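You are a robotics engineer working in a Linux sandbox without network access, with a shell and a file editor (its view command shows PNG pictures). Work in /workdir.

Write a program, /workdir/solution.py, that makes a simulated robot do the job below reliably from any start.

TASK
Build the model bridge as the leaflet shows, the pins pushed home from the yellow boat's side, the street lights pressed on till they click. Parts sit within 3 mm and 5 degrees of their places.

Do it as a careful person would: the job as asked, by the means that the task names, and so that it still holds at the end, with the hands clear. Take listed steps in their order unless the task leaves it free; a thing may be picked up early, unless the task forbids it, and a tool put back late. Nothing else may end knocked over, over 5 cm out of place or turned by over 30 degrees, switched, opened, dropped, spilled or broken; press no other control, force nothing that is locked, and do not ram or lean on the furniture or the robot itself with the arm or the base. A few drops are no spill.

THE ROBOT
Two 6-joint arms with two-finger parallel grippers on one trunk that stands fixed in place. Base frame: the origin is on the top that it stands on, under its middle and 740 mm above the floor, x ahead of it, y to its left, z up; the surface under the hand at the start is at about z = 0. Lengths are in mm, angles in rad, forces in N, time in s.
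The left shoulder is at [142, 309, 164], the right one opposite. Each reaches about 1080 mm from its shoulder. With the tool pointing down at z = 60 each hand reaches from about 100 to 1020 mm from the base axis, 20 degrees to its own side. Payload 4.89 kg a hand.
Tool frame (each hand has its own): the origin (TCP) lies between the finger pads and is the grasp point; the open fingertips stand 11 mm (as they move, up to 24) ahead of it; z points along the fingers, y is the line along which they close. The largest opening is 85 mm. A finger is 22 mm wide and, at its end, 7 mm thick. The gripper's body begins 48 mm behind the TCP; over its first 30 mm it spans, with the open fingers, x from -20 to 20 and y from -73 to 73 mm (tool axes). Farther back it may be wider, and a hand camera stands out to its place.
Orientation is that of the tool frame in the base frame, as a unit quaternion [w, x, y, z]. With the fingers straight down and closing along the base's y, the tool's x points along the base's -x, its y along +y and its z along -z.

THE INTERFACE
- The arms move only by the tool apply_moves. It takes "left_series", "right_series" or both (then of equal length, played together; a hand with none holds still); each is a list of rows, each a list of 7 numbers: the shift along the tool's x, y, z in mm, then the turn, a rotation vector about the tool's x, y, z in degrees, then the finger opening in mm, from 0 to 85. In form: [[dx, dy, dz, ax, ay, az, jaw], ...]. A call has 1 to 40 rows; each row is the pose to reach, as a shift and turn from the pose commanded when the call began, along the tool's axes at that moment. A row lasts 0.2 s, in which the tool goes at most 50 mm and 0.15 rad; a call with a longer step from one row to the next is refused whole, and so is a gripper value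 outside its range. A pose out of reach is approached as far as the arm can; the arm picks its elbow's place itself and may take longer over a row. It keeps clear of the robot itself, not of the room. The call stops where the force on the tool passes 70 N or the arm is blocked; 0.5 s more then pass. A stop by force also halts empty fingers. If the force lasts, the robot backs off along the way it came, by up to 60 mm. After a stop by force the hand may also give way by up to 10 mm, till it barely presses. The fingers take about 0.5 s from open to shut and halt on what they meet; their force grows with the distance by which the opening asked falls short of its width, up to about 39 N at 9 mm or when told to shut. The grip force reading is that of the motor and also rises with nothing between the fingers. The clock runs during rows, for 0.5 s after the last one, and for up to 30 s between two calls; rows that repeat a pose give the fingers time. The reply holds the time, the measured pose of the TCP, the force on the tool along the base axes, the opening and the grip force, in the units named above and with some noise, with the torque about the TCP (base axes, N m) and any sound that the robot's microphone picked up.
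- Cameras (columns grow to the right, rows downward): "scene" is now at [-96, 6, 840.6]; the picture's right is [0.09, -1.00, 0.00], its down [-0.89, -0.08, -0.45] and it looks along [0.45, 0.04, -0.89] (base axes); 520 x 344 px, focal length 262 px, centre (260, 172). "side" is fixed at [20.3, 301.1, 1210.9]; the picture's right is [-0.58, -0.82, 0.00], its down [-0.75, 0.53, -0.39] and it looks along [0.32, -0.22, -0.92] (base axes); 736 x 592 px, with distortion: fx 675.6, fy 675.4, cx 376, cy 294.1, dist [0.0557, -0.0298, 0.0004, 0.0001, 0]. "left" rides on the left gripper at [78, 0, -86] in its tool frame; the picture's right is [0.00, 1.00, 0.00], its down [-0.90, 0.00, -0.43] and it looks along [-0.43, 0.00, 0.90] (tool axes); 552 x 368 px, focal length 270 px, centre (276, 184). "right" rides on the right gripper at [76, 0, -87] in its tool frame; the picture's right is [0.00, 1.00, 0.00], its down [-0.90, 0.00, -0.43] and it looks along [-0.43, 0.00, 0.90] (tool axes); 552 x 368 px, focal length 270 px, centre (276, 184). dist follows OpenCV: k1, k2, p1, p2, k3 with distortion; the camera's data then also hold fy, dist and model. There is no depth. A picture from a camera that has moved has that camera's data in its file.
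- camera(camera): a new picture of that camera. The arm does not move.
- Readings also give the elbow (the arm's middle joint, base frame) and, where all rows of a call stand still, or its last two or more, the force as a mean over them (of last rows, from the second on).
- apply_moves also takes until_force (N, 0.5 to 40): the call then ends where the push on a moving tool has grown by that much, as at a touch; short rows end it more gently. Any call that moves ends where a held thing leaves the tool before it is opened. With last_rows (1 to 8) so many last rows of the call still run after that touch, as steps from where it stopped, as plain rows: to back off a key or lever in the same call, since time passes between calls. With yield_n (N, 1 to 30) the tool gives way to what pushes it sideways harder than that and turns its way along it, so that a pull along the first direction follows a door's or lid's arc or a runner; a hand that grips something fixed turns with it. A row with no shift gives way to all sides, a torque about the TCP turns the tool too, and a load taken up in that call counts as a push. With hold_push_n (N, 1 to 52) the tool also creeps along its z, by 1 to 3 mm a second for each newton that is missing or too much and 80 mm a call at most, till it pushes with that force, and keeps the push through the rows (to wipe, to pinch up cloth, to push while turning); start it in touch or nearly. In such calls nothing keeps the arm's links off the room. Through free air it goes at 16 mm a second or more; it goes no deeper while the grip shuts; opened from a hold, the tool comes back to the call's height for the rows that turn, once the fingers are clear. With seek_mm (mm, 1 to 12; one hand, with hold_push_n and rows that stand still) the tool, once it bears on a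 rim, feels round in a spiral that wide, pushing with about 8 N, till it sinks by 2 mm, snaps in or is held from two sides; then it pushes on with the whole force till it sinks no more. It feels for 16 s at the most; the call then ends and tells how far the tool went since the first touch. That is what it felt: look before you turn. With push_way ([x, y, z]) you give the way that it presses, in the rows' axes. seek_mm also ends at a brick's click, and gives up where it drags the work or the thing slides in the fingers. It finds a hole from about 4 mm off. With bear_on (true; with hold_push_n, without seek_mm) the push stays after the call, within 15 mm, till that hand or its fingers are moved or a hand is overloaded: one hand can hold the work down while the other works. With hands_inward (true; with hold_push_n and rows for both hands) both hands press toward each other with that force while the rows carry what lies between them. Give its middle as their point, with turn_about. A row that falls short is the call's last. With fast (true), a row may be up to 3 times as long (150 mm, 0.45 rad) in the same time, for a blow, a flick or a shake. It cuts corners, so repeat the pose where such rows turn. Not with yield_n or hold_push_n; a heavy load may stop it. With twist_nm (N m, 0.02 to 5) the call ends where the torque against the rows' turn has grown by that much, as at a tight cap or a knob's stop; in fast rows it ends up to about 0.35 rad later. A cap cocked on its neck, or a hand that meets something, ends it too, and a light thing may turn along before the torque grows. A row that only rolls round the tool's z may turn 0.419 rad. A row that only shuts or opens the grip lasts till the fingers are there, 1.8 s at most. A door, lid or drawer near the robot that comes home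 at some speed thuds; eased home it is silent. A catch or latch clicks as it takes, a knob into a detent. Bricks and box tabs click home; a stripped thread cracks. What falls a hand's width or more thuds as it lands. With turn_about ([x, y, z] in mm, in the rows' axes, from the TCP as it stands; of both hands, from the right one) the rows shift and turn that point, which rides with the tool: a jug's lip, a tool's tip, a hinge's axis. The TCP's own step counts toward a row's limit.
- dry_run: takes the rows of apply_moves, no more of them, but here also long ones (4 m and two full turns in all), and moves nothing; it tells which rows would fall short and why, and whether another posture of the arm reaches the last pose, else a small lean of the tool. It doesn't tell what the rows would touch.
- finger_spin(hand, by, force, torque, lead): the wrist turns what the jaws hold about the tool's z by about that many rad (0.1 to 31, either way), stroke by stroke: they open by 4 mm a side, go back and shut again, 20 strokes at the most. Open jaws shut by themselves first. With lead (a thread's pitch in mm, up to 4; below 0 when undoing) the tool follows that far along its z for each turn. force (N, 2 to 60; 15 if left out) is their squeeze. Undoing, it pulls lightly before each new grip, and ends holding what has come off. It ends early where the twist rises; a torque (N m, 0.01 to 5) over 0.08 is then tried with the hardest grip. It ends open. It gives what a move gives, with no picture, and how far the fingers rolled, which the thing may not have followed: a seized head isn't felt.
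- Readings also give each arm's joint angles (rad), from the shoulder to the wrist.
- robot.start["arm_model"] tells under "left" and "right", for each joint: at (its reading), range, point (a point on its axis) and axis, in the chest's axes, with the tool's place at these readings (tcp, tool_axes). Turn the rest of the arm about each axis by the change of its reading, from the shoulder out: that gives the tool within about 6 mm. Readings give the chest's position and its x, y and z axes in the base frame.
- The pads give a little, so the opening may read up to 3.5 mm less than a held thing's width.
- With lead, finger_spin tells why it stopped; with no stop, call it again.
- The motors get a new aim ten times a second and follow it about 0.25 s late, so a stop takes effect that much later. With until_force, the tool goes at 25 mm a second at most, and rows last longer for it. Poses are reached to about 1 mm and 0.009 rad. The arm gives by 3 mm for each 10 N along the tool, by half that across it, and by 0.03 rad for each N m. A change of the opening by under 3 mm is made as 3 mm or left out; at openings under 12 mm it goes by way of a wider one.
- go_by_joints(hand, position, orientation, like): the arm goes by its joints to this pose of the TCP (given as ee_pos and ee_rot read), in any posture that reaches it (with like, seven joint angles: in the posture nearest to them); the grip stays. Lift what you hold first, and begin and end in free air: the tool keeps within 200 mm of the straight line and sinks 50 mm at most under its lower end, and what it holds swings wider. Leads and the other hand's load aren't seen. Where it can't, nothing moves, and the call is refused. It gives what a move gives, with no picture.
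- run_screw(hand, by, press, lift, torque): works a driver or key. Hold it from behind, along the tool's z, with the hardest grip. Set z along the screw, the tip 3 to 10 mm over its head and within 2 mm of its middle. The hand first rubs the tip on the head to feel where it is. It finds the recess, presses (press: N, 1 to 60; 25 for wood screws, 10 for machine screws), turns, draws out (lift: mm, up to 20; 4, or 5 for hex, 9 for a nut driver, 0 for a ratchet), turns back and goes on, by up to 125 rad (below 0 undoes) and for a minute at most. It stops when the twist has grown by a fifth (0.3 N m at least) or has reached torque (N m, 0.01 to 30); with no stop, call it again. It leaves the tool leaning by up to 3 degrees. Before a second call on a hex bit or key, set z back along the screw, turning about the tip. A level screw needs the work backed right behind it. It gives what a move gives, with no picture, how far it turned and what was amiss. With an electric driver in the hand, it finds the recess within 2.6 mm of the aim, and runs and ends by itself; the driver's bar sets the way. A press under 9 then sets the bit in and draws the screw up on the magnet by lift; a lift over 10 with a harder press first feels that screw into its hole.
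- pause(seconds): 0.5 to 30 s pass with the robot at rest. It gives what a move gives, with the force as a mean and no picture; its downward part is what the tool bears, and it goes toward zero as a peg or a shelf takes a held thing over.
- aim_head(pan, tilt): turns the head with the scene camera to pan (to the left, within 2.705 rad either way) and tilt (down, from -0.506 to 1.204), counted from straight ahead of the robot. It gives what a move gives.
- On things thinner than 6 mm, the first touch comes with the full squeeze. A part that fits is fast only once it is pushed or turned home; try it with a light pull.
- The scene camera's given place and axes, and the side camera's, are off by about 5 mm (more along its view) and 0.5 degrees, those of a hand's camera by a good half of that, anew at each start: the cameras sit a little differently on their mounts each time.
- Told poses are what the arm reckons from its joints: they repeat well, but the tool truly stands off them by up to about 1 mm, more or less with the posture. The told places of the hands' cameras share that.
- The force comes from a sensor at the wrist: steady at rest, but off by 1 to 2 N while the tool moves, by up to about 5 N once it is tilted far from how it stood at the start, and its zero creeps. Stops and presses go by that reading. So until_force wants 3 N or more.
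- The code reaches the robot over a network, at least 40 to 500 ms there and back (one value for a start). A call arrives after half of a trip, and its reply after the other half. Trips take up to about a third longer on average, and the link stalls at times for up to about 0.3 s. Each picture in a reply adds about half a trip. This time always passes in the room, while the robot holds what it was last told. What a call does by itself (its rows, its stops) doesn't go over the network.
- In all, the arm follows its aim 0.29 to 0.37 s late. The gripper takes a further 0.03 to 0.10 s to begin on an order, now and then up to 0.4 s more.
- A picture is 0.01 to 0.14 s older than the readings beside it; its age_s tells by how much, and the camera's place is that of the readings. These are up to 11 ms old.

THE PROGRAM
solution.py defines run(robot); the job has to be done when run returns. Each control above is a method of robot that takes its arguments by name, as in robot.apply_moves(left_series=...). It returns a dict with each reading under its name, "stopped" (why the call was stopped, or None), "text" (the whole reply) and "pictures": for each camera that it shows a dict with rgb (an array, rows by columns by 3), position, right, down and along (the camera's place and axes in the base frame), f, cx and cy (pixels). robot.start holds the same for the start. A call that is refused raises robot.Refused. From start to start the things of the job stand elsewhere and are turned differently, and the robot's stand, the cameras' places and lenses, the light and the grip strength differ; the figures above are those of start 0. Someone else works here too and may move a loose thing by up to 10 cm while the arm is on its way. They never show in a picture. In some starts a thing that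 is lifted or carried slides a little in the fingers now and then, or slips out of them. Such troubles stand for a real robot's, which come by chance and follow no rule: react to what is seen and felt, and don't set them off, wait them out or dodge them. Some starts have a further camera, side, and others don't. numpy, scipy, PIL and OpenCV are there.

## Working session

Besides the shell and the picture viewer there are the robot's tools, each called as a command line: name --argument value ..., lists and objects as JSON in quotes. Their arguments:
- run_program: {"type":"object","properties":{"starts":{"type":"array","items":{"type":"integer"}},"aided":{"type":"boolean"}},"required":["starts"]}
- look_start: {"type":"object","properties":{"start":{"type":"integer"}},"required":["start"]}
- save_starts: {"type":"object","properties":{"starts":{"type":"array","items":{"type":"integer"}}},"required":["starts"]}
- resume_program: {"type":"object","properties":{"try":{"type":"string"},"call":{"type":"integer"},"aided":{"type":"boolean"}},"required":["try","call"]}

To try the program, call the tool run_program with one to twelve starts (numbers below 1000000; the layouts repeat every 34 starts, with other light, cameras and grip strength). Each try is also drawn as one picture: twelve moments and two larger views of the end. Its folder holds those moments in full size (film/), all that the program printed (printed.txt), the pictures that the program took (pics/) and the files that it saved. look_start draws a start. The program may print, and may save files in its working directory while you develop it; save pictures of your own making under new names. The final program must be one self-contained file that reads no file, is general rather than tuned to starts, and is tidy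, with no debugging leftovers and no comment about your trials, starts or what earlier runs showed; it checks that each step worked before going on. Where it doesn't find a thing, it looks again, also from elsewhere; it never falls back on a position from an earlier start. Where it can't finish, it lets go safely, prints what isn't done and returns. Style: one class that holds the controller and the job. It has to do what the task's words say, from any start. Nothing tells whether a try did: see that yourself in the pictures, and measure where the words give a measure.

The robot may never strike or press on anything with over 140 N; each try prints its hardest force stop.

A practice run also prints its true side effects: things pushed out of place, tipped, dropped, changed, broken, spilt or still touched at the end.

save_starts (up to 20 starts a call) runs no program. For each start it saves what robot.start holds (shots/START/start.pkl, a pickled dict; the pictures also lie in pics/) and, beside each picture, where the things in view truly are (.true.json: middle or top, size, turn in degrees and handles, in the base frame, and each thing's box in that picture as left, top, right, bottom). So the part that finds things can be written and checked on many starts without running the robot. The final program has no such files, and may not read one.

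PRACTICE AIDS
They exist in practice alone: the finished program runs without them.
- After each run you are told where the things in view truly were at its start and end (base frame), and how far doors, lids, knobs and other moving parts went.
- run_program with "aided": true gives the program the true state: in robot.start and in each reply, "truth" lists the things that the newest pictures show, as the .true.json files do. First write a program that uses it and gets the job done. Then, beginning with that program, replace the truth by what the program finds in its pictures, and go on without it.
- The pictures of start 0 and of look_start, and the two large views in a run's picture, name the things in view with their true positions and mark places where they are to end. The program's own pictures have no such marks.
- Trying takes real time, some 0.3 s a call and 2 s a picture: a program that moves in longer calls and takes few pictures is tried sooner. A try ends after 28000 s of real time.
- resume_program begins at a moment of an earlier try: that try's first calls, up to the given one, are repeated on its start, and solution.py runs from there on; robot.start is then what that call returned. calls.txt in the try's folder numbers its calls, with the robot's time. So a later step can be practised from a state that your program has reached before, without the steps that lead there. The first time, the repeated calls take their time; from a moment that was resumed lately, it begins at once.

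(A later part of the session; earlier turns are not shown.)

```bash
cd /workdir; cat src/a_geometry.py src/b_shapes.py
```

```text
"""Builds the model bridge of the leaflet with two arms.

The hand cameras are calibrated on the printed base plate. Things are found by their colour and
measured by fitting their edges. Grasps and paths are planned against a model of the scene, parts
are seated by feel, and each one is checked by sight before the next is begun.

Lengths are in mm. Poses are 4 x 4 matrices. The plate's frame lies on the table under its middle,
with x pointing away from the yellow boat and y along the road.
"""
import itertools
from contextlib import suppress
from functools import lru_cache
from types import SimpleNamespace as Record

import cv2
import numpy as np
from scipy.spatial import ConvexHull
from scipy.spatial.transform import Rotation

X, Y, Z = np.eye(3)


# ---------------------------------------------------------------------------------------- geometry

def pose(x=0.0, y=0.0, z=0.0, rx=0.0, ry=0.0, rz=0.0):
    """A turn about x, y and z (degrees, in this order), followed by a shift."""
    result = np.eye(4)
    if rx or ry or rz:
        result[:3, :3] = Rotation.from_euler("xyz", [rx, ry, rz], degrees=True).as_matrix()
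    result[:3, 3] = x, y, z
    return result


def twist(change):
    """The pose for a shift and a rotation vector (rad), given as six numbers."""
    result = pose(*change[:3])
    result[:3, :3] = cv2.Rodrigues(np.asarray(change[3:6], float))[0]
    return result


def inverse(frame):
    result = np.eye(4)
    result[:3, :3] = frame[:3, :3].T
    result[:3, 3] = -frame[:3, 3] @ frame[:3, :3]
    return result


def carry(frame, points):
    return np.asarray(points) @ frame[:3, :3].T + frame[:3, 3]


def unit(vectors):
    return vectors / (np.linalg.norm(vectors, axis=-1, keepdims=True) + 1e-12)


def turn_of(frame):
    return Rotation.from_matrix(frame[..., :3, :3]).as_rotvec()


def angle_of(frame):
    return np.linalg.norm(turn_of(frame), axis=-1)


def agree(first, second, slack):
    """Whether two poses lie within some mm, and as many hundredths of a radian, of each other."""
    return np.linalg.norm((first - second)[:3, 3]) < slack and angle_of(inverse(first) @ second) < slack / 100


def nudged(frame, pivot, change):
    """A pose after a small shift and turn along the outer axes, about one of its own points."""
    centre = carry(frame, pivot)
    return pose(*centre) @ twist(change) @ pose(*-centre) @ frame


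def line(start, end, step=35.0):
    """The poses of a straight move, without the first."""
    shift, turn = end[:3, 3] - start[:3, 3], turn_of(inverse(start) @ end)
    count = int(max(np.linalg.norm(shift) / step, np.linalg.norm(turn) / 0.12)) + 1
    return np.array([pose(*shift * share) @ start @ twist([0, 0, 0, *turn * share])
                     for share in np.arange(1, count + 1) / count])


def thinned(points, cell):
    return points[np.sort(np.unique(np.floor(points[:, :3] / cell), axis=0, return_index=True)[1])]


def lattice(xs, ys, step, z=0.0):
    return np.stack(np.broadcast_arrays(np.arange(*xs, step)[:, None], np.arange(*ys, step), float(z)), axis=-1)


def box(xs, ys, zs):
    return np.array(list(itertools.product(xs, ys, zs)), float)


def prism(profile, axis, ends):
    return np.array([np.insert(np.array(corner, float), axis, end) for corner in profile for end in ends])


def circle(radius, a=0.0, b=0.0, sides=16):
    angles = (np.arange(sides) + 0.5) * 2 * np.pi / sides
    return np.c_[a + radius * np.cos(angles), b + radius * np.sin(angles)]


def turned(axis, *rings):
    """The corners of a turned piece, from rings given as (place along the axis, radius)."""
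    return np.vstack([prism(circle(radius * 1.005), axis, [at]) for at, radius in rings])


def bar(start, end, width):
    side = unit(np.subtract(end, start))[::-1] * [width / 2, -width / 2]
    return [start + side, start - side, end - side, end + side]


def stroke(profile, axis, at, facing=1, closed=False):
    """Lines drawn on a face, as (start, end, the face's normal)."""
    points = prism(profile, axis, [at])
    ends = np.roll(points, -1, axis=0) if closed else points[1:]
    return [(a, b, np.eye(3)[axis] * facing) for a, b in zip(points, ends)]


def make_shape(pieces, lines=(), spacing=3.0, bevel=0.0):
    """A shape made of convex pieces, each (colour, corners), with samples of its edges and skin."""
    planes, edges, skin, colours = [], [], [], []
    chance = np.random.default_rng(0)

    def sample_edge(a, b, normals, widths, sharp):
        count = max(1, round(np.linalg.norm(b - a) / spacing))
        for share in (np.arange(count) + 0.5) / count:
            edges.append([*(a + share * (b - a)), *unit(b - a), *normals[0], *normals[1], *widths, sharp])

    for colour, corners in pieces:
        hull = ConvexHull(corners)
        planes.append(np.unique(hull.equations.round(5) + 0.0, axis=0))
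        for face, triangle in enumerate(hull.simplices):
            a, b, c = corners[triangle]
            count = int(np.linalg.norm(np.cross(b - a, c - a)) / (8 * spacing ** 2) + chance.random())
            skin += [[*point, *hull.equations[face, :3]] for point in chance.dirichlet([1] * 3, count) @ [a, b, c]]
            colours += [colour] * count
            for opposite, other in enumerate(hull.neighbors[face]):
                pair = hull.equations[[face, other]]
                bend = pair[0, :3] @ pair[1, :3]
                if other > face and bend < 0.9999:
                    a, b = corners[np.delete(triangle, opposite)]
                    away = np.linalg.norm(np.cross(corners - a, unit(b - a)), axis=1)
                    widths = [away[abs(corners @ plane[:3] + plane[3]) < 1e-3].max() for plane in pair]
                    sample_edge(a, b, pair[:, :3], widths, bend < 0.8)
    for a, b, normal in lines:
        sample_edge(a, b, [normal, normal], [20, 20], True)

    corners = np.vstack([piece for _, piece in pieces])
    middle = (corners.min(0) + corners.max(0)) / 2
    shape = Record(pieces=pieces, corners=corners, middle=middle, planes=np.vstack(planes).astype(np.float32),
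                   firsts=np.cumsum([0] + [len(group) for group in planes[:-1]]), bevel=bevel,
                   radius=np.linalg.norm(corners - middle, axis=1).max())
    edges, skin = np.array(edges), np.array(skin)
    across = 0.3 * (edges[:, 6:9] - edges[:, 9:12])
    seam = np.minimum(distance_to(shape, edges[:, :3] + across), distance_to(shape, edges[:, :3] - across)) < -0.05
    outside = distance_to(shape, skin[:, :3] + 0.3 * skin[:, 3:]) > 0
    shape.edges, shape.skin, shape.colours = edges[~seam], skin[outside], np.array(colours)[outside]
    return shape


def distance_to(shape, points):
    """A lower bound of each point's distance from a shape, in the shape's frame; negative inside."""
    heights = shape.planes[:, :3] @ np.asarray(points, np.float32).T + shape.planes[:, 3:]
    return np.min([group.max(0) for group in np.split(heights, shape.firsts[1:])], axis=0)


def blocked_by(shape, eye, points, swell):
    """Which sight lines from an eye to points pass through a shape that is swollen by some mm."""
    normals, offsets = shape.planes[:, :3], shape.planes[:, 3:] - np.float32(swell)
    near = normals @ np.asarray(eye, np.float32)[:, None] + offsets
    far = normals @ np.asarray(points, np.float32).T + offsets
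    crossing = np.abs(near) / np.maximum(np.sign(near) * (near - far), 1e-6)
    enter, leave = np.where(near > 0, crossing, 0), np.where(near > 0, 1, np.minimum(crossing, 1))
    groups = zip(np.split(enter, shape.firsts[1:]), np.split(leave, shape.firsts[1:]))
    return np.any([a.max(0) < b.min(0) for a, b in groups], axis=0)


# ----------------------------------------------------------------------------------------- the kit

PLATE_TOP = 16.0
SIDES = (-1, 1)


def plate_shape():
    """Its edges are those of its print, drawn with the darker side on their left."""
    top, rim, end = PLATE_TOP, 73.0, 218.0
    bank = np.array([(rim, 104.7), (0, 113.5), (-rim, 100.5)])
    meadow = np.array([(-36, end), (-rim, end), (-rim, 113.6), (0, 126.7), (rim, 117.9), (rim, end), (36, end)])
    hull = [(-56.9, -17.5), (-56.9, -48.9), (-70.6, -30.6), (-70.6, 34.9), (-56.9, 48.8), (-56.9, 22.2)]
    cabin = [(-56.9, 22.2), (-46.8, 22.2), (-46.8, -17.5), (-56.9, -17.5)]
    paths = [bank, -bank, meadow, -meadow, hull, cabin, [-bank[2], bank[0]], [bank[2], (-rim, 45)],
             [(-rim, -45), -bank[0]]]
    pieces = [("ground", box((-75, 75), (-220, 220), (0, top - 0.5))),
              ("print", prism([*bank, *-bank], 2, (top - 0.5, top))),
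              ("yellow", prism(hull, 2, (top - 0.5, top))), ("white", prism(cabin, 2, (top - 0.5, top)))]
    for b in SIDES:
        pieces += [("print", prism(b * meadow, 2, (top - 0.5, top))),
                   ("grey", box((-31, 31), (b * 212.7, b * 218), (top, top + 3)))]
        for a in SIDES:
            pieces.append(("grey", box((a * 25.8, a * 32), (b * 125, b * 213), (top, top + 6))))
            pieces += [("", turned(2, (top, 4), (top + high, 4)) + (a * x, b * y, 0))
                       for x, y, high in ((16, 95, 13), (57, 172, 10))]
    shape = make_shape(pieces, [mark for path in paths for mark in stroke(path, 2, top)], spacing=4.0)
    shape.edges = shape.edges[(shape.edges[:, 6:9] == shape.edges[:, 9:12]).all(1)]
    return shape


def pier_shape():
    pieces = [("grey", box((-47, 47), (-16, 16), (0, 26))), ("", turned(2, (26, 4), (36, 4), (38, 2.8)))]
    cheek = np.array([(34.2, 26), (47, 26), (47, 48), (36.2, 48), (34.2, 44)])
    pieces += [("grey", prism(cheek * (side, 1), 1, (-16, 16))) for side in SIDES]
    holes = [mark for side in SIDES for mark in stroke(circle(4.5, side * 16), 2, 26, closed=True)]
    return make_shape(pieces, holes, bevel=0.2)


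def dashes(middles, length, height, slope=0.0):
    """The outlines of a road's centre line."""
    marks = [np.array([(x, y, height + slope * y) for x, y in np.add(bar((0, -length / 2), (0, length / 2), 2.6), (0, at))])
             for at in middles]
    return [(a, b, unit(Z - slope * Y)) for mark in marks for a, b in zip(mark, np.roll(mark, 1, axis=0))]


def deck_shape():
    holes = [mark for side in SIDES for mark in stroke(circle(5, 0, side * 95), 2, 18, closed=True)]
    return make_shape([("black", box((-25, 25), (-111, 111), (0, 18)))], holes + dashes(range(-64, 65, 32), 18.4, 18))


def truss_shape():
    spans = [((-124, 124), (6, 26)), ((-78, 78), (0, 6)), ((-88, 88), (73, 82))]
    pieces, holes = [], []
    for s in SIDES:
        spans += [((s * 112, s * 124), (0, 6)), ((s * 7.5, s * 60.5), (82, 88)), ((s * 75.5, s * 88), (82, 88))]
        joints = np.array([(118, 22), (80, 76), (40, 22), (0, 76)]) * (s, 1)
        pieces += [("red", prism(bar(a, b, 8), 0, (-4, 4))) for a, b in zip(joints, joints[1:])]
        holes += [mark for y in (-46, 0, 46) for mark in stroke(circle(5, y, 15), 0, s * 4, s, closed=True)]
    return make_shape(pieces + [("red", box((-4, 4), ys, zs)) for ys, zs in spans], holes, spacing=4.0)


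def pin_shape():
    return make_shape([("yellow", turned(0, (-20, 9), (0, 9))), ("", turned(0, (0, 4), (70, 4), (73, 2.5)))],
                      stroke(circle(4.1), 0, 0, closed=True), spacing=2.0, bevel=0.33)


def brace_shape():
    feet = [("white", box(xs, (-7, 7), (0, 5))) for xs in ((-45, -34.5), (-24.8, 24.8), (34.5, 45))]
    return make_shape(feet + [("white", box((-45, 45), (-7, 7), (5, 18)))], spacing=2.5)


def ramp_shape():
    return make_shape([("black", prism([(-50, 0), (50, 0), (50, 3), (-50, 44)], 0, (-25, 25)))],
                      dashes((-29.7, 0, 29.7), 17, 23.5, -0.41), bevel=0.2)


def light_shape():
    pieces = [("green", (0, 10.45), (15.5, 10.45), (22.3, 4.8)), ("green", (22.3, 3.35), (69, 3.35)),
              ("", (69, 6.35), (80.7, 7.05)), ("green", (80.7, 9.55), (88, 2))]
    return make_shape([(colour, turned(2, *rings)) for colour, *rings in pieces], spacing=2.0)


def leaflet_shape():
    return make_shape([("paper", prism([(0, 2), (3, 0), (151, 257), (148, 259)], 1, (-209, 209))),
                       ("paper", box((3, 196), (-209, 209), (0, 2))),
                       ("paper", prism([(60, 2), (196, 2), (120, 200)], 1, (-130, 130)))], spacing=12.0)


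def rack_shape():
    blocks = [("", box(xs, (side * 49, side * 71), (0, 28))) for side in SIDES
              for xs in ((-45, -29), (-19, 19), (29, 45))]
    return make_shape(blocks + [("", box((side * 12, side * 36), (-71, 71), (0, 7.5))) for side in SIDES], spacing=5.0)


def cradle_shape():
    lands = [("", box((-28, 28), ys, (9, 15))) for ys in ((-65, -51), (-41, -5), (5, 41), (51, 65))]
    return make_shape(lands + [("", box((-28, 28), (-65, 65), (0, 9)))])


def flat_pattern(xs, ys, z, step, coloured):
    """Probes on a level area: +1 where it should show a thing's colour and -1 where not."""
    return np.array([[x, y, z, *Z, 1 if coloured(x, y) else -1] for x, y, _ in lattice(xs, ys, step).reshape(-1, 3)])


def fingertip(gap):
    """How far the fingertips stand ahead of the TCP at an opening."""
    return np.sqrt(57.5 ** 2 - (gap / 2 - 5.6) ** 2) - 33.1


@lru_cache(maxsize=None)
def gripper_shape(gap):
    half, tip = gap / 2, fingertip(gap)
    knuckle = np.array([57 + 0.085 * gap, -64 - 0.27 * gap])
    pieces = [("", prism([(-22, -48), (22, -48), (42, -83), (38, -105), (-38, -105), (-42, -83)], 0, (-13, 13))),
              ("", turned(2, (-160, 38), (-100, 38))), ("", box((-58, -30), (-17, 17), (-122, -83)))]
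    for side in SIDES:
        flip = np.array([side, 1])
        joint, heel = np.array([half + 7.5, tip - 44.5]), np.array([half + 24, tip - 50])
        pieces += [("pad", box((-11, 11), (side * half, side * (half + 7)), (tip - 37.5, tip))),
                   ("", box((-7.5, 7.5), (side * (half + 7), side * (half + 13.5)), (tip - 38, tip - 6))),
                   ("", box((-13.5, 13.5), (side * (half + 1.5), side * (half + 15)), (tip - 52, tip - 37.5))),
                   ("", prism(bar(joint * flip, np.array([13.2, -80]) * flip, 12), 0, (-18.5, 18.5))),
                   ("", prism(bar(joint * flip, heel * flip, 13), 0, (-7, 7))),
                   ("", prism(np.vstack([circle(7.5, *end * flip, 8) for end in (heel, knuckle)]), 0, (-11, 11)))]
    return make_shape(pieces, spacing=6.0)


def pad_edges():
    """Samples of the edges of the wide open finger pads, in the tool's frame."""
    lines = np.array([((-10.8, 42.7, -26), (-10.8, 42.7, 9)), ((-9, 42.7, 11.15), (9, 42.7, 11.15)),
                      ((10.8, 44.3, -25), (10.8, 44.3, 9)), ((10.8, 49.55, -25), (10.8, 49.55, -2))])
    return np.array([[*point, *unit(b - a), 0] for side in SIDES for a, b in lines * (1, side, 1)
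                     for point in np.linspace(a, b, 10)])


@lru_cache(maxsize=None)
def hand_points(gap):
    """Points all over the gripper and its camera, in the tool's frame."""
    camera = make_shape([("", box((66, 104), (-17, 17), (-120, -80))), ("", box((35, 70), (-12, 12), (-135, -105)))],
                        spacing=6.0)
    shapes = gripper_shape(gap), camera
    tips = np.vstack([corners for colour, corners in shapes[0].pieces if colour == "pad"])
    rest = np.vstack([part[:, :3] for shape in shapes for part in (shape.corners, shape.edges, shape.skin)])
    return np.vstack([tips, thinned(rest[rest[:, 2] > -30], 5), thinned(rest[rest[:, 2] <= -30], 11)])


def make_kind(name, shape, colour, rests=((0, 0, 0),), falls=(), mark=None, probes=None, **more):
    """A kind of thing. Its rests, each (turn about x, turn about y, height), are the ways it is laid out.
    Its falls, each (turn about x, turn about y), are other ways in which it can lie on the table."""
    if probes is None:
        probes = np.insert(np.random.default_rng(0).permutation(shape.skin[shape.colours == colour])[:240], 6, 1, axis=1)
    focus = (probes[:, :3].min(0) + probes[:, :3].max(0)) / 2

    def lying(rx, ry, height=0):
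        turn = pose(rx=rx, ry=ry)
        return pose(*-carry(turn, focus)[:2], height - carry(turn, shape.corners)[:, 2].min()) @ turn

    return Record(**{"name": name, "shape": shape, "colour": colour, "probes": probes, "focus": focus,
                     "mark": mark, "marks": shape.skin[shape.colours == str(mark), :3],
                     "rests": [lying(*rest) for rest in rests], "falls": [lying(*fall) for fall in falls],
                     "upright": lying(*rests[0][:2]), "twins": [pose(), pose(rz=180)], "lookalikes": [0], "axis": None,
                     "way": -Z, "slant": 0.0, "enough": 3.0, "feelers": (X, Y), **more})


def make_grasps(width, sites, tilts, reaches, flip_cost=0.0):
    """Tool poses in a part's frame. The fingers come down on a site, given as (cost, pose), close along its y
    and reach so far below it. Earlier reaches are liked better. Unless flipped, the camera is toward -x."""
    grasps = []
    for (rank, site), tilt, (order, reach), flip in itertools.product(sites, tilts, enumerate(reaches), (0, 180)):
        depth = (reach - 11 * abs(np.sin(np.radians(tilt)))) / np.cos(np.radians(tilt))
        frame = site @ pose(ry=180 - tilt) @ pose(z=depth - fingertip(width), rz=flip)
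        grasps.append(Record(frame=frame, width=width, cost=rank + 0.7 * order + flip_cost * bool(flip)))
    return grasps


def make_scenery():
    foot = flat_pattern((-21, 190), (-231, 232), 0, 14, lambda x, y: x > 0 and abs(y) < 209)
    grooves = flat_pattern((-24, 25), (-60, 61), 13, 4, lambda x, y: abs((y + 23) % 46 - 23) < 5)
    grooves[:, 6] -= grooves[:, 6].mean()
    return [make_kind("plate", plate_shape(), "print", mark="yellow", lookalikes=(0, 180)),
            make_kind("leaflet", leaflet_shape(), "paper", probes=foot),
            make_kind("cradle", cradle_shape(), "shade", probes=grooves), make_kind("rack", rack_shape(), "")]


def make_kit():
    """The kinds of parts in the leaflet's order, with their places on the plate. A part goes in along its
    way, and meets the others over the last mm of it, its lead; it enters farther out by its slant. If it
    sticks before it is near enough, it is tried a little aside along its feelers. Round parts have an axis.
    The last grasps of each kind serve to set it up again after a fall."""
    tilts, steep, slanting = (0, -15, 15, -30, 30, -45, 45, -55, 55), (0, -15, 15, -30, 30), (0, -45, 45)
    round_about = [pose(rz=turn) for turn in range(0, 360, 30)]
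    pier = make_kind(
        "pier", pier_shape(), "grey", falls=[(0, 90), (90, 0), (180, 0)], lead=13,
        places=[pose(0, y, 16) for y in (-95, 95)],
        grasps=make_grasps(32, [(abs(x) / 15, pose(x, 0, 15)) for x in (0, -14, 14, -28, 28)], tilts, (10, 3))
        + make_grasps(13, [(4, pose(x, 0, 40, rz=90)) for x in (-40.6, 40.6)], tilts, (11,))
        + make_grasps(32, [(abs(x) / 15, pose(x, 0, 13, rx=180)) for x in (0, -28, 28)], slanting, (10,))
        + make_grasps(26, [(0, pose(19 * a, 0, 13, rx=90 * b)) for a in SIDES for b in SIDES], (0,), (5,)))
    deck = make_kind(
        "deck", deck_shape(), "black", falls=[(90, 0), (180, 0)], lead=11, places=[pose(0, 0, 42)], feelers=(Y, X),
        grasps=make_grasps(50, [(abs(y) / 15, pose(0, y, 10, rz=90)) for y in (0, -20, 20)], tilts, (7, 3))
        + make_grasps(50, [(0, pose(0, 0, 8, rx=180, rz=90))], slanting, (7,)))
    truss = make_kind(
        "truss", truss_shape(), "red", [(0, 0, 8)], falls=[(0, 0), (0, 90)], lead=24, slant=0.7,
        places=[pose(x, 0, 36) for x in (29.6, -29.6)],
        grasps=make_grasps(8, [(abs(y) / 20, pose(0, y, 78, rz=90)) for y in (0, -25, 25)], tilts, (12,))
        + make_grasps(8, [(3, pose(0, 20 * a, 49, rx=36.5 * a) @ pose(ry=90 * b)) for a in SIDES for b in SIDES],
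                      slanting + (-55, 55), (8, 2.6)))
    pin = make_kind(
        "pin", pin_shape(), "yellow", [(0, 4.1, 0), (0, 0, 4.1)], lead=73, way=X, axis=X, enough=2.0, twins=[pose()],
        lookalikes=range(0, 360, 5), places=[pose(-33.6, y, 51) for y in (-46, 0, 46)], feelers=(Z, Y),
        grasps=make_grasps(18, [(0, pose(-15))], (20, 30, 40), (7.2,), flip_cost=1.5)
        + make_grasps(18, [(1, pose(-15))], (11,), (7.2,), flip_cost=2.5)
        + make_grasps(18, [(0, pose(-10))], steep + (-45, -55), (7.2,))
        + make_grasps(18, [(3, pose(-12, rx=15 * side)) for side in SIDES], (0, -30, 30, -50, 50), (4.2, 2.8))
        + make_grasps(8, [(4, pose(x)) for x in (16, 32, 48)], (0, -30), (3.3,)))
    brace = make_kind(
        "brace", brace_shape(), "white", falls=[(0, 90), (90, 0), (180, 0)], lead=10,
        places=[pose(0, y, 114) for y in (-68, 0, 68)], enough=2.5,
        grasps=make_grasps(14, [(abs(x) / 12, pose(x, 0, 10)) for x in (0, -8, 8, -30, 30)], tilts, (7, 3))
        + make_grasps(14, [(abs(x) / 30, pose(x, 0, 8, rx=180)) for x in (0, -25, 25)], slanting, (7,))
        + make_grasps(18, [(abs(x) / 30, pose(x, 0, 9, rx=90 * s)) for x in (0, -12, 12) for s in SIDES], slanting, (5,)))
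    ramp = make_kind(
        "ramp", ramp_shape(), "black", falls=[(90, 0), (0, 90), (0, -90), (202.3, 0)], lead=6, twins=[pose()],
        places=[pose(rz=turn) @ pose(0, 161.3, 16) for turn in (0, 180)], enough=2.0,
        grasps=make_grasps(50, [(abs(y + 12) / 12, pose(0, y, min(19, 17 - y / 4), rz=90)) for y in (-12, -2, -32, 18)],
                           tilts, (9,))
        + make_grasps(50, [(0, pose(0, -14, 13, rx=-202.3) @ pose(rz=90))], (0, -56, 56), (9,))
        + make_grasps(31, [(0, pose(0, -12, 15.6, ry=90 * s) @ pose(rz=-90)) for s in SIDES], (0, 45), (7,)))
    light = make_kind(
        "street light", light_shape(), "green", falls=[(0, 90.8)], lead=10, axis=Z, twins=round_about,
        places=[pose(x, y, 16) for x in (-57, 57) for y in (-172, 172)],
        grasps=make_grasps(21, [(0, turn @ pose(3, 0, 11)) for turn in round_about], (35, 45, 55), (8.3,))
        + make_grasps(21, [(1, pose(0.3, 0, 11))], (45,), (8.3,))
        + make_grasps(21, [(0, pose(0, 0, 8, ry=-90))], steep, (8,)))
    return [pier, deck, truss, pin, brace, ramp, light]


def way_in(kind, place, side=1):
    """The poses by which a part nears its place. A ramp barely fits between the trusses, so it slides in with
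    one corner first, eases that truss aside, and then turns straight."""
    if kind.name != "ramp":
        return np.array([pose(*-kind.way * (kind.lead + 12)) @ place])
    side = -side * np.sign(place[0, 0])
    return np.array([place @ pose(side * (25 - aside), out - 50, 10, rz=-side * turn) @ pose(-25 * side, 50)
                     for aside, out, turn in ((3.5, 21, 8), (3.5, 9, 8), (0.3, 9, 8), (0, 9, 0), (0, 0.7, 0))])


def levelled(kind, frame):
    """A pose in which a round part is turned about its own axis as it is in its rests."""
    if kind.axis is None:
        return frame
    return max((frame @ twist([0, 0, 0, *kind.axis * turn]) for turn in np.radians(range(360))),
               key=lambda rolled: rolled[2, 2] - rolled[2, 0])
```

```bash
cd /workdir; cat src/c_arm.py
```

```text
# ---------------------------------------------------------------------------------------- the arms

HANDS = ("left", "right")
OTHER = {"left": "right", "right": "left"}
MIRROR = {"left": -1, "right": 1}
JOINT_LIMITS = np.radians([(-165, -90, 10, -62, 20, -170), (165, 105, 161, 268, 160, 170)])
TRUNK_BALLS = 18
FOREARM_BALLS = 27
HEAD_POST = np.array([(0, 0, z, 55) for z in (0, 35, 70)] + [(x, 0, 95, 42) for x in (0, -45, -90, -135)]
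                     + [(-140, 0, z, 35) for z in range(140, 840, 50)], float)
BALL = turned(2, (-1, 0.2), (-0.6, 0.85), (0, 1.05), (0.6, 0.85), (1, 0.2))


def shoulder(hand):
    return np.array([60, -420 * MIRROR[hand], 164.0])


def posture(hand, tools):
    """The joint angles for tool poses; a row is NaN where the arm cannot take the pose."""
    sign, forward, across = MIRROR[hand], tools[:, :3, 2], tools[:, :3, 0]
    wrist = tools[:, :3, 3] - 242 * forward - shoulder(hand)
    with np.errstate(invalid="ignore"):
        heading = np.arctan2(wrist[:, 1], wrist[:, 0]) - sign * np.arcsin(134 / np.hypot(wrist[:, 0], wrist[:, 1]))
        outward = np.c_[np.cos(heading), np.sin(heading), np.zeros(len(tools))]
        link = unit(np.cross(forward, np.cross(Z, outward)))
        out, up = np.sum((wrist - 100 * link) * outward, axis=1), wrist[:, 2] - 100 * link[:, 2]
        elbow = np.arccos((out ** 2 + up ** 2 - 425 ** 2 - 392 ** 2) / (2 * 425 * 392))
    lift = np.arctan2(out, up) - np.arctan2(392 * np.sin(elbow), 425 + 392 * np.cos(elbow))
    pitch = np.arctan2(-link[:, 2], np.sum(link * outward, axis=1))
    sway = np.arccos(np.clip(sign * np.sum(forward * np.cross(Z, outward), axis=1), -1, 1))
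    roll = sign * np.arctan2(np.sum(np.cross(across, link) * forward, axis=1), -np.sum(link * across, axis=1))
    angles = np.c_[np.angle(np.exp(1j * sign * heading)), lift, elbow, lift + elbow - pitch, sway, roll]
    angles[~((angles > JOINT_LIMITS[0]) & (angles < JOINT_LIMITS[1])).all(1)] = np.nan
    return angles


def arm_at(hand, angles):
    """The tool poses for rows of joint angles, and balls (x, y, z, radius) that cover the arm."""
    sign = MIRROR[hand]
    heading, lift, bend, turn, sway, roll = angles.T[:, :, None]
    outward = np.cos(heading) * X + np.sin(sign * heading) * Y
    inward = sign * np.cross(Z, outward)
    base = np.tile(shoulder(hand), (len(angles), 1))
    elbow = base + 425 * (np.sin(lift) * outward + np.cos(lift) * Z)
    cuff = elbow + 392 * (np.sin(lift + bend) * outward + np.cos(lift + bend) * Z)
    link = np.cos(lift + bend - turn) * outward - np.sin(lift + bend - turn) * Z
    wrist = cuff + 134 * inward + 100 * link
    forward = np.cos(sway) * inward + np.sin(sway) * sign * np.cross(inward, link)
    across = -np.cos(roll) * link - np.sin(sign * roll) * np.cross(forward, link)
    tools = np.tile(np.eye(4), (len(angles), 1, 1))
    tools[:, :3] = np.stack([across, np.cross(forward, across), forward, wrist + 242 * forward], axis=2)
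    limbs = [(base - 164 * Z, base - 127 * Z, 2, 78), (base - 90 * Z, base + 20 * Z, 4, 62),
             (base + 50 * inward, base + 150 * inward, 3, 60),
             (base + 138 * inward, elbow + 138 * inward, 9, 52), (elbow + 7 * inward, cuff + 7 * inward, 9, 40),
             (cuff - 13 * inward, cuff + 127 * inward, 5, 40), (wrist - 120 * link, wrist, 4, 40),
             (wrist - 20 * forward, wrist + 90 * forward, 4, 40)]
    return tools, np.concatenate([np.insert(np.linspace(a, b, count, axis=1), 3, radius, axis=2)
                                  for a, b, count, radius in limbs], axis=1)


def gap_between(first, second):
    """The least distance between two sets of balls, for each row of them."""
    a, b = first[..., :3], second[..., :3].swapaxes(-1, -2)
    squares = np.sum(a ** 2, axis=-1, keepdims=True) - 2 * a @ b + np.sum(b ** 2, axis=-2, keepdims=True)
    return (np.sqrt(np.abs(squares)) - first[..., 3:] - second[..., None, :, 3]).min(axis=(-1, -2))


def swing(hand, start, end):
    """The poses of a move by the joints that keeps to an even slope, or None."""
    first, last = posture(hand, np.array([start, end]))
    if np.isnan(first + last).any():
        return None
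    tools = arm_at(hand, np.linspace(first, last, 400))[0]
    tools[:, 2, 3] = np.linspace(start[2, 3], end[2, 3], 400)
    steps = np.linalg.inv(tools[:-1]) @ tools[1:]
    rows = np.cumsum(np.maximum(np.linalg.norm(steps[:, :3, 3], axis=1) / 35, angle_of(steps) / 0.11))
    count = int(rows[-1]) + 1
    return tools[1:][np.searchsorted(rows, rows[-1] * (np.arange(1, count + 1) / count))]


def overhead(hand, x, y, z, turn):
    """A pose with the fingers down, given for the left hand and mirrored for the right."""
    return pose(x, -MIRROR[hand] * y, z, ry=180, rz=-MIRROR[hand] * turn)


SIDEWAYS = 1080.0
ON_TABLE = (10, 10, 0, 0, 0, 0.2)
ANYHOW = (6, 6, 6, 0.12, 0.12, 0.12)
FEELERS = 1.3 * np.array([(0, 0), (1, 0), (-1, 0), (0, 1), (0, -1), (1, 1), (-1, -1), (1, -1), (-1, 1), (2, 0), (-2, 0)])
HOVER = 45.0
LIFT = 40.0
FOLDED = (325, 280, 400, 0)
PARKED = (-240, 425, 400, -155)
PARKED_BALLS = {hand: arm_at(hand, posture(hand, overhead(hand, *PARKED)[None]))[1][0] for hand in HANDS}
SURVEY = [(380, 400, 320, 110), (520, 450, 320, 0), (360, 390, 300, -130), (480, 150, 320, 0), (330, 170, 240, -90),
          (250, 0, 240, 0), (330, -100, 240, 90), (170, 150, 300, 40)]


class BridgeBuilder:
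    """Holds the controller and the job. A step that does not work out raises RuntimeError."""

    def __init__(self, robot):
        self.robot = robot
        self.reading = robot.start
        self.aim = {hand: self.tool(hand) for hand in HANDS}
        self.jaw = {hand: 85.0 for hand in HANDS}
        self.mounts = {hand: [] for hand in HANDS}
        self.mount_error = {hand: np.eye(4) for hand in HANDS}
        self.wood = {}
        self.table = None
        self.plate_lost = False
        self.setbacks = 0
        self.chance = np.random.default_rng(0)
        self.kit = make_kit()
        self.plate, self.leaflet, self.cradle, self.rack = scenery = [*map(self.new_thing, make_scenery())]
        self.parts = [self.new_thing(kind) for kind in self.kit for _ in kind.places]
        self.things = scenery + self.parts

    @staticmethod
    def new_thing(kind):
        return Record(kind=kind, shape=kind.shape, pose=None, hand=None, grasp=None, place=None, failed=[],
                      width=0.0, hard_to_see=False, fallen=False, clicked=False)

    def known(self, apart_from=()):
        return [thing for thing in self.things
                if thing.pose is not None and not any(thing is other for other in apart_from)]

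    def loose(self):
        return [part for part in self.parts if part.pose is not None and part.place is None]

    def held(self, hand):
        return next((part for part in self.parts if part.hand == hand), None)

    # -------------------------------------------------------------------------- readings and moves

    def tool(self, hand):
        result = pose(*self.reading[hand + "_ee_pos"])
        result[:3, :3] = Rotation.from_quat(np.roll(self.reading[hand + "_ee_rot"], -1)).as_matrix()
        return result

    def gap(self, hand):
        return float(np.clip(self.reading[hand + "_finger_gap"], 0, 85))

    def force(self, hand):
        return np.array(self.reading[hand + "_wrist_force"])

    def balls(self, hand):
        return arm_at(hand, np.delete(self.reading[hand + "_joint angles"], 2)[None])[1][0]

    def send(self, hand, poses, **options):
        """Plays poses as rows and tells whether they ran to the end."""
        for first in range(0, len(poses), 24):
            steps = inverse(self.aim[hand]) @ np.array(poses[first:first + 24])
            rows = np.c_[steps[:, :3, 3], np.degrees(turn_of(steps)), np.full(len(steps), self.jaw[hand])]
            start, before = self.aim[hand], self.tool(hand)
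            try:
                self.reading = self.robot.apply_moves(**{hand + "_series": rows.tolist()}, **options)
            except self.robot.Refused as refusal:
                raise RuntimeError(f"a move was refused: {refusal}") from refusal
            stopped, went = self.reading["stopped"] or "", (self.tool(hand) - before)[:3, 3]
            self.aim[hand] = start @ twist([*steps[-1, :3, 3], *turn_of(steps[-1])])
            load = self.held(hand)
            if load and any(sound in self.reading["text"] for sound in ("snap", "click")):
                load.clicked = True
            if load and (self.gap(hand) < load.width - 5 or "left the tool" in stopped):
                self.aim[hand] = self.tool(hand)
                load.hand, load.pose, load.fallen = None, self.tool(hand) @ inverse(load.grasp), True
                raise RuntimeError(f"the {load.kind.name} slipped out of the fingers")
            if "hold_push_n" in options:
                self.aim[hand] = pose(*went) @ start
            elif stopped and "until_force" in options:
                way = unit(self.aim[hand][:3, 3] - start[:3, 3])
                self.aim[hand] = pose(*way * (went @ way)) @ start
                return False
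            elif stopped or "out of reach" in self.reading["text"] and not agree(self.tool(hand), self.aim[hand], 4):
                self.aim[hand] = self.tool(hand)
                raise RuntimeError(f"the {hand} arm did not get where it was sent")
        return True

    def slide(self, hand, goal, step=35.0, rest=0, **options):
        """Moves straight to a pose, allowing for how far the tool now stands off its aim."""
        poses = line(self.aim[hand], goal @ inverse(self.tool(hand)) @ self.aim[hand], step)
        return self.send(hand, [*poses] + [poses[-1]] * rest, **options)

    def shift(self, hand, by, step=35.0, rest=0, **options):
        return self.slide(hand, pose(*by) @ self.tool(hand), step, rest, **options)

    def settle(self, hand, goal):
        for _ in range(3):
            if agree(self.tool(hand), goal, 0.55):
                break
            self.slide(hand, goal, step=10.0, rest=1)

    def set_jaw(self, hand, opening):
        self.jaw[hand] = float(min(opening, 85))
        self.send(hand, [self.aim[hand]] * 3)

    def room(self, hand, tools, gap, load=None, apart_from=(), other_arm=None):
        """How much room, up to 30 mm, the arm, the hand and its load have at each of these tool poses. The other
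        arm is taken to be parked, unless its balls are given."""
        angles = posture(hand, tools)
        if np.isnan(angles).any():
            return np.full(len(tools), -np.inf)
        balls = arm_at(hand, angles)[1].astype(np.float32)
        points = hand_points(round(gap))
        if load is not None:
            corners = thinned(np.vstack([load.shape.corners, load.shape.edges[:, :3]]), 6)
            points, apart_from = np.vstack([points, carry(inverse(load.grasp), corners)]), [*apart_from, load]
        points = np.insert(points @ tools[:, :3, :3].swapaxes(1, 2) + tools[:, None, :3, 3], 3, 0, axis=2)
        probes = np.concatenate([points.astype(np.float32), balls[:, TRUNK_BALLS:]], axis=1)
        few = probes[:, :points.shape[1]:4]
        others = np.vstack([HEAD_POST, PARKED_BALLS[OTHER[hand]] if other_arm is None else other_arm]).astype(np.float32)
        wall = self.table[0][1] if self.table else np.inf
        result = np.min([gap_between(few, balls[:, :FOREARM_BALLS]), gap_between(few, others),
                         gap_between(balls[:, FOREARM_BALLS:], balls[:, :TRUNK_BALLS]),
                         gap_between(balls, others), wall - (probes[..., 0] + probes[..., 3]).max(1),
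                         SIDEWAYS - (abs(probes[..., 1]) + probes[..., 3]).max(1)], axis=0) - 25
        result = np.minimum(np.minimum(result, 30), 5 * (probes[..., 2] - probes[..., 3]).min(1) - 5)
        for thing in self.known(apart_from):
            local = carry(inverse(thing.pose).astype(np.float32), probes[..., :3])
            outside = np.abs(local - thing.shape.middle) - np.ptp(thing.shape.corners, axis=0) / 2
            near = np.maximum(np.maximum(outside[..., 0], outside[..., 1]), outside[..., 2]) < 1.3 * probes[..., 3] + 30
            if near.any():
                np.minimum.at(result, np.nonzero(near)[0], distance_to(thing.shape, local[near]) - 1.3 * probes[near][:, 3])
        return np.where(self.may_head(hand, angles[:, 0]), result, -np.inf)

    def may_head(self, hand, headings):
        """Which headings an arm can turn to without sweeping its shoulder's housing into a tall part nearby."""
        allowed, now = np.full(len(headings), True), self.reading[hand + "_joint angles"][0]
        for part in self.loose():
            tops = carry(part.pose, part.shape.corners) - shoulder(hand)
            tops = tops[(tops[:, 2] > -90) & (np.linalg.norm(tops[:, :2], axis=1) < 212)]
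            if len(tops) and part.hand is None:
                x, y, _ = tops.mean(0)
                clash = np.arctan2(-x, MIRROR[hand] * y)
                allowed &= np.sign(now - clash) * (headings - clash) > min(70 / np.hypot(x, y), abs(now - clash) - 0.02)
        return allowed

    def route(self, hand, goal, opening):
        """The lowest clear way to a pose, in two legs: up, and then across and down with a new opening."""
        load, other_arm = self.held(hand), self.balls(OTHER[hand])
        start, gaps = self.aim[hand], (self.gap(hand), opening or self.gap(hand))

        def room(tools, gap=max(gaps)):
            return -np.inf if tools is None else self.room(hand, np.array(tools), gap, load, (), other_arm).min()

        def rise(end, gap, height):
            least = min(room([end], gap) - 2, 8)
            outward = unit((end[:3, 3] - shoulder(hand)) * (1, 1, 0))
            for away in (0 * Z, -60 * end[:3, 2], 80 * outward + 30 * Z, -150 * end[:3, 2]):
                backed = pose(*away) @ end
                tools = [end, *line(end, backed), *line(backed, pose(z=max(0, height - backed[2, 3])) @ backed)]
                if room(tools, gap) > least:
                    return tools

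        if room([goal], gaps[1]) < -8:
            raise RuntimeError(f"there is no room for the {hand} arm")
        if np.linalg.norm((goal - start)[:2, 3]) < 25 and room(line(start, goal)) > min(room([start, goal]) - 2, 8):
            return [start], [*line(start, goal)]
        for height in np.arange(max(min(start[2, 3], goal[2, 3]), 60 if load else 160), 480, 25):
            up, down = rise(start, gaps[0], height), rise(goal, gaps[1], height)
            if up is None or down is None:
                continue
            across = swing(hand, up[-1], down[-1])
            if room(across) > 18:
                return up, [*across, *down[::-1]]
        trees = [[start]], [[goal]]
        for attempt in range(600):
            tree, other = trees[attempt % 2], trees[1 - attempt % 2]
            branch, meeting = (side[-1 - int(self.chance.exponential(4)) % len(side)] for side in (tree, other))
            change = self.chance.normal((0, 0, 0.2 * (380 - branch[-1][2, 3]), 0, 0, 0), (55, 55, 40, 0.15, 0.15, 0.3))
            leg = swing(hand, branch[-1], nudged(branch[-1], 0 * Z, change))
            if room(leg) > min(room(branch[-1:]) - 0.5, 14):
                tree.append([*branch, *leg])
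                link = swing(hand, leg[-1], meeting[-1])
                if room(link) > 14:
                    return [start], [*tree[-1], *link, *meeting[::-1]][::-1 if attempt % 2 else 1]
        raise RuntimeError(f"there is no clear way for the {hand} arm")

    def travel(self, hand, goal, above=0.0, opening=None):
        """Goes to a pose through free air, or only as far as the way stays above a height."""
        self.aim[hand][:3, 3] = self.tool(hand)[:3, 3]
        up, onward = self.route(hand, goal, opening)
        while len(onward) > 1 and onward[-1][2, 3] < above:
            onward.pop()
        if opening and opening != self.jaw[hand]:
            self.send(hand, up)
            up, self.jaw[hand] = [], float(min(opening, 85))
        self.send(hand, up + onward + onward[-1:] * 2)

    def is_parked(self, hand):
        return self.reading[hand + "_joint angles"][0] > np.radians(140)

    def park(self, hand):
        """Swings an arm out of the way. It goes round by the inside, which keeps its shoulder off the table."""
        if not self.is_parked(hand):
            self.travel(hand, overhead(hand, *FOLDED))
            self.travel(hand, overhead(hand, *PARKED))

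    def use(self, hand):
        self.park(OTHER[hand])
        if self.is_parked(hand):
            self.travel(hand, overhead(hand, *FOLDED))
```

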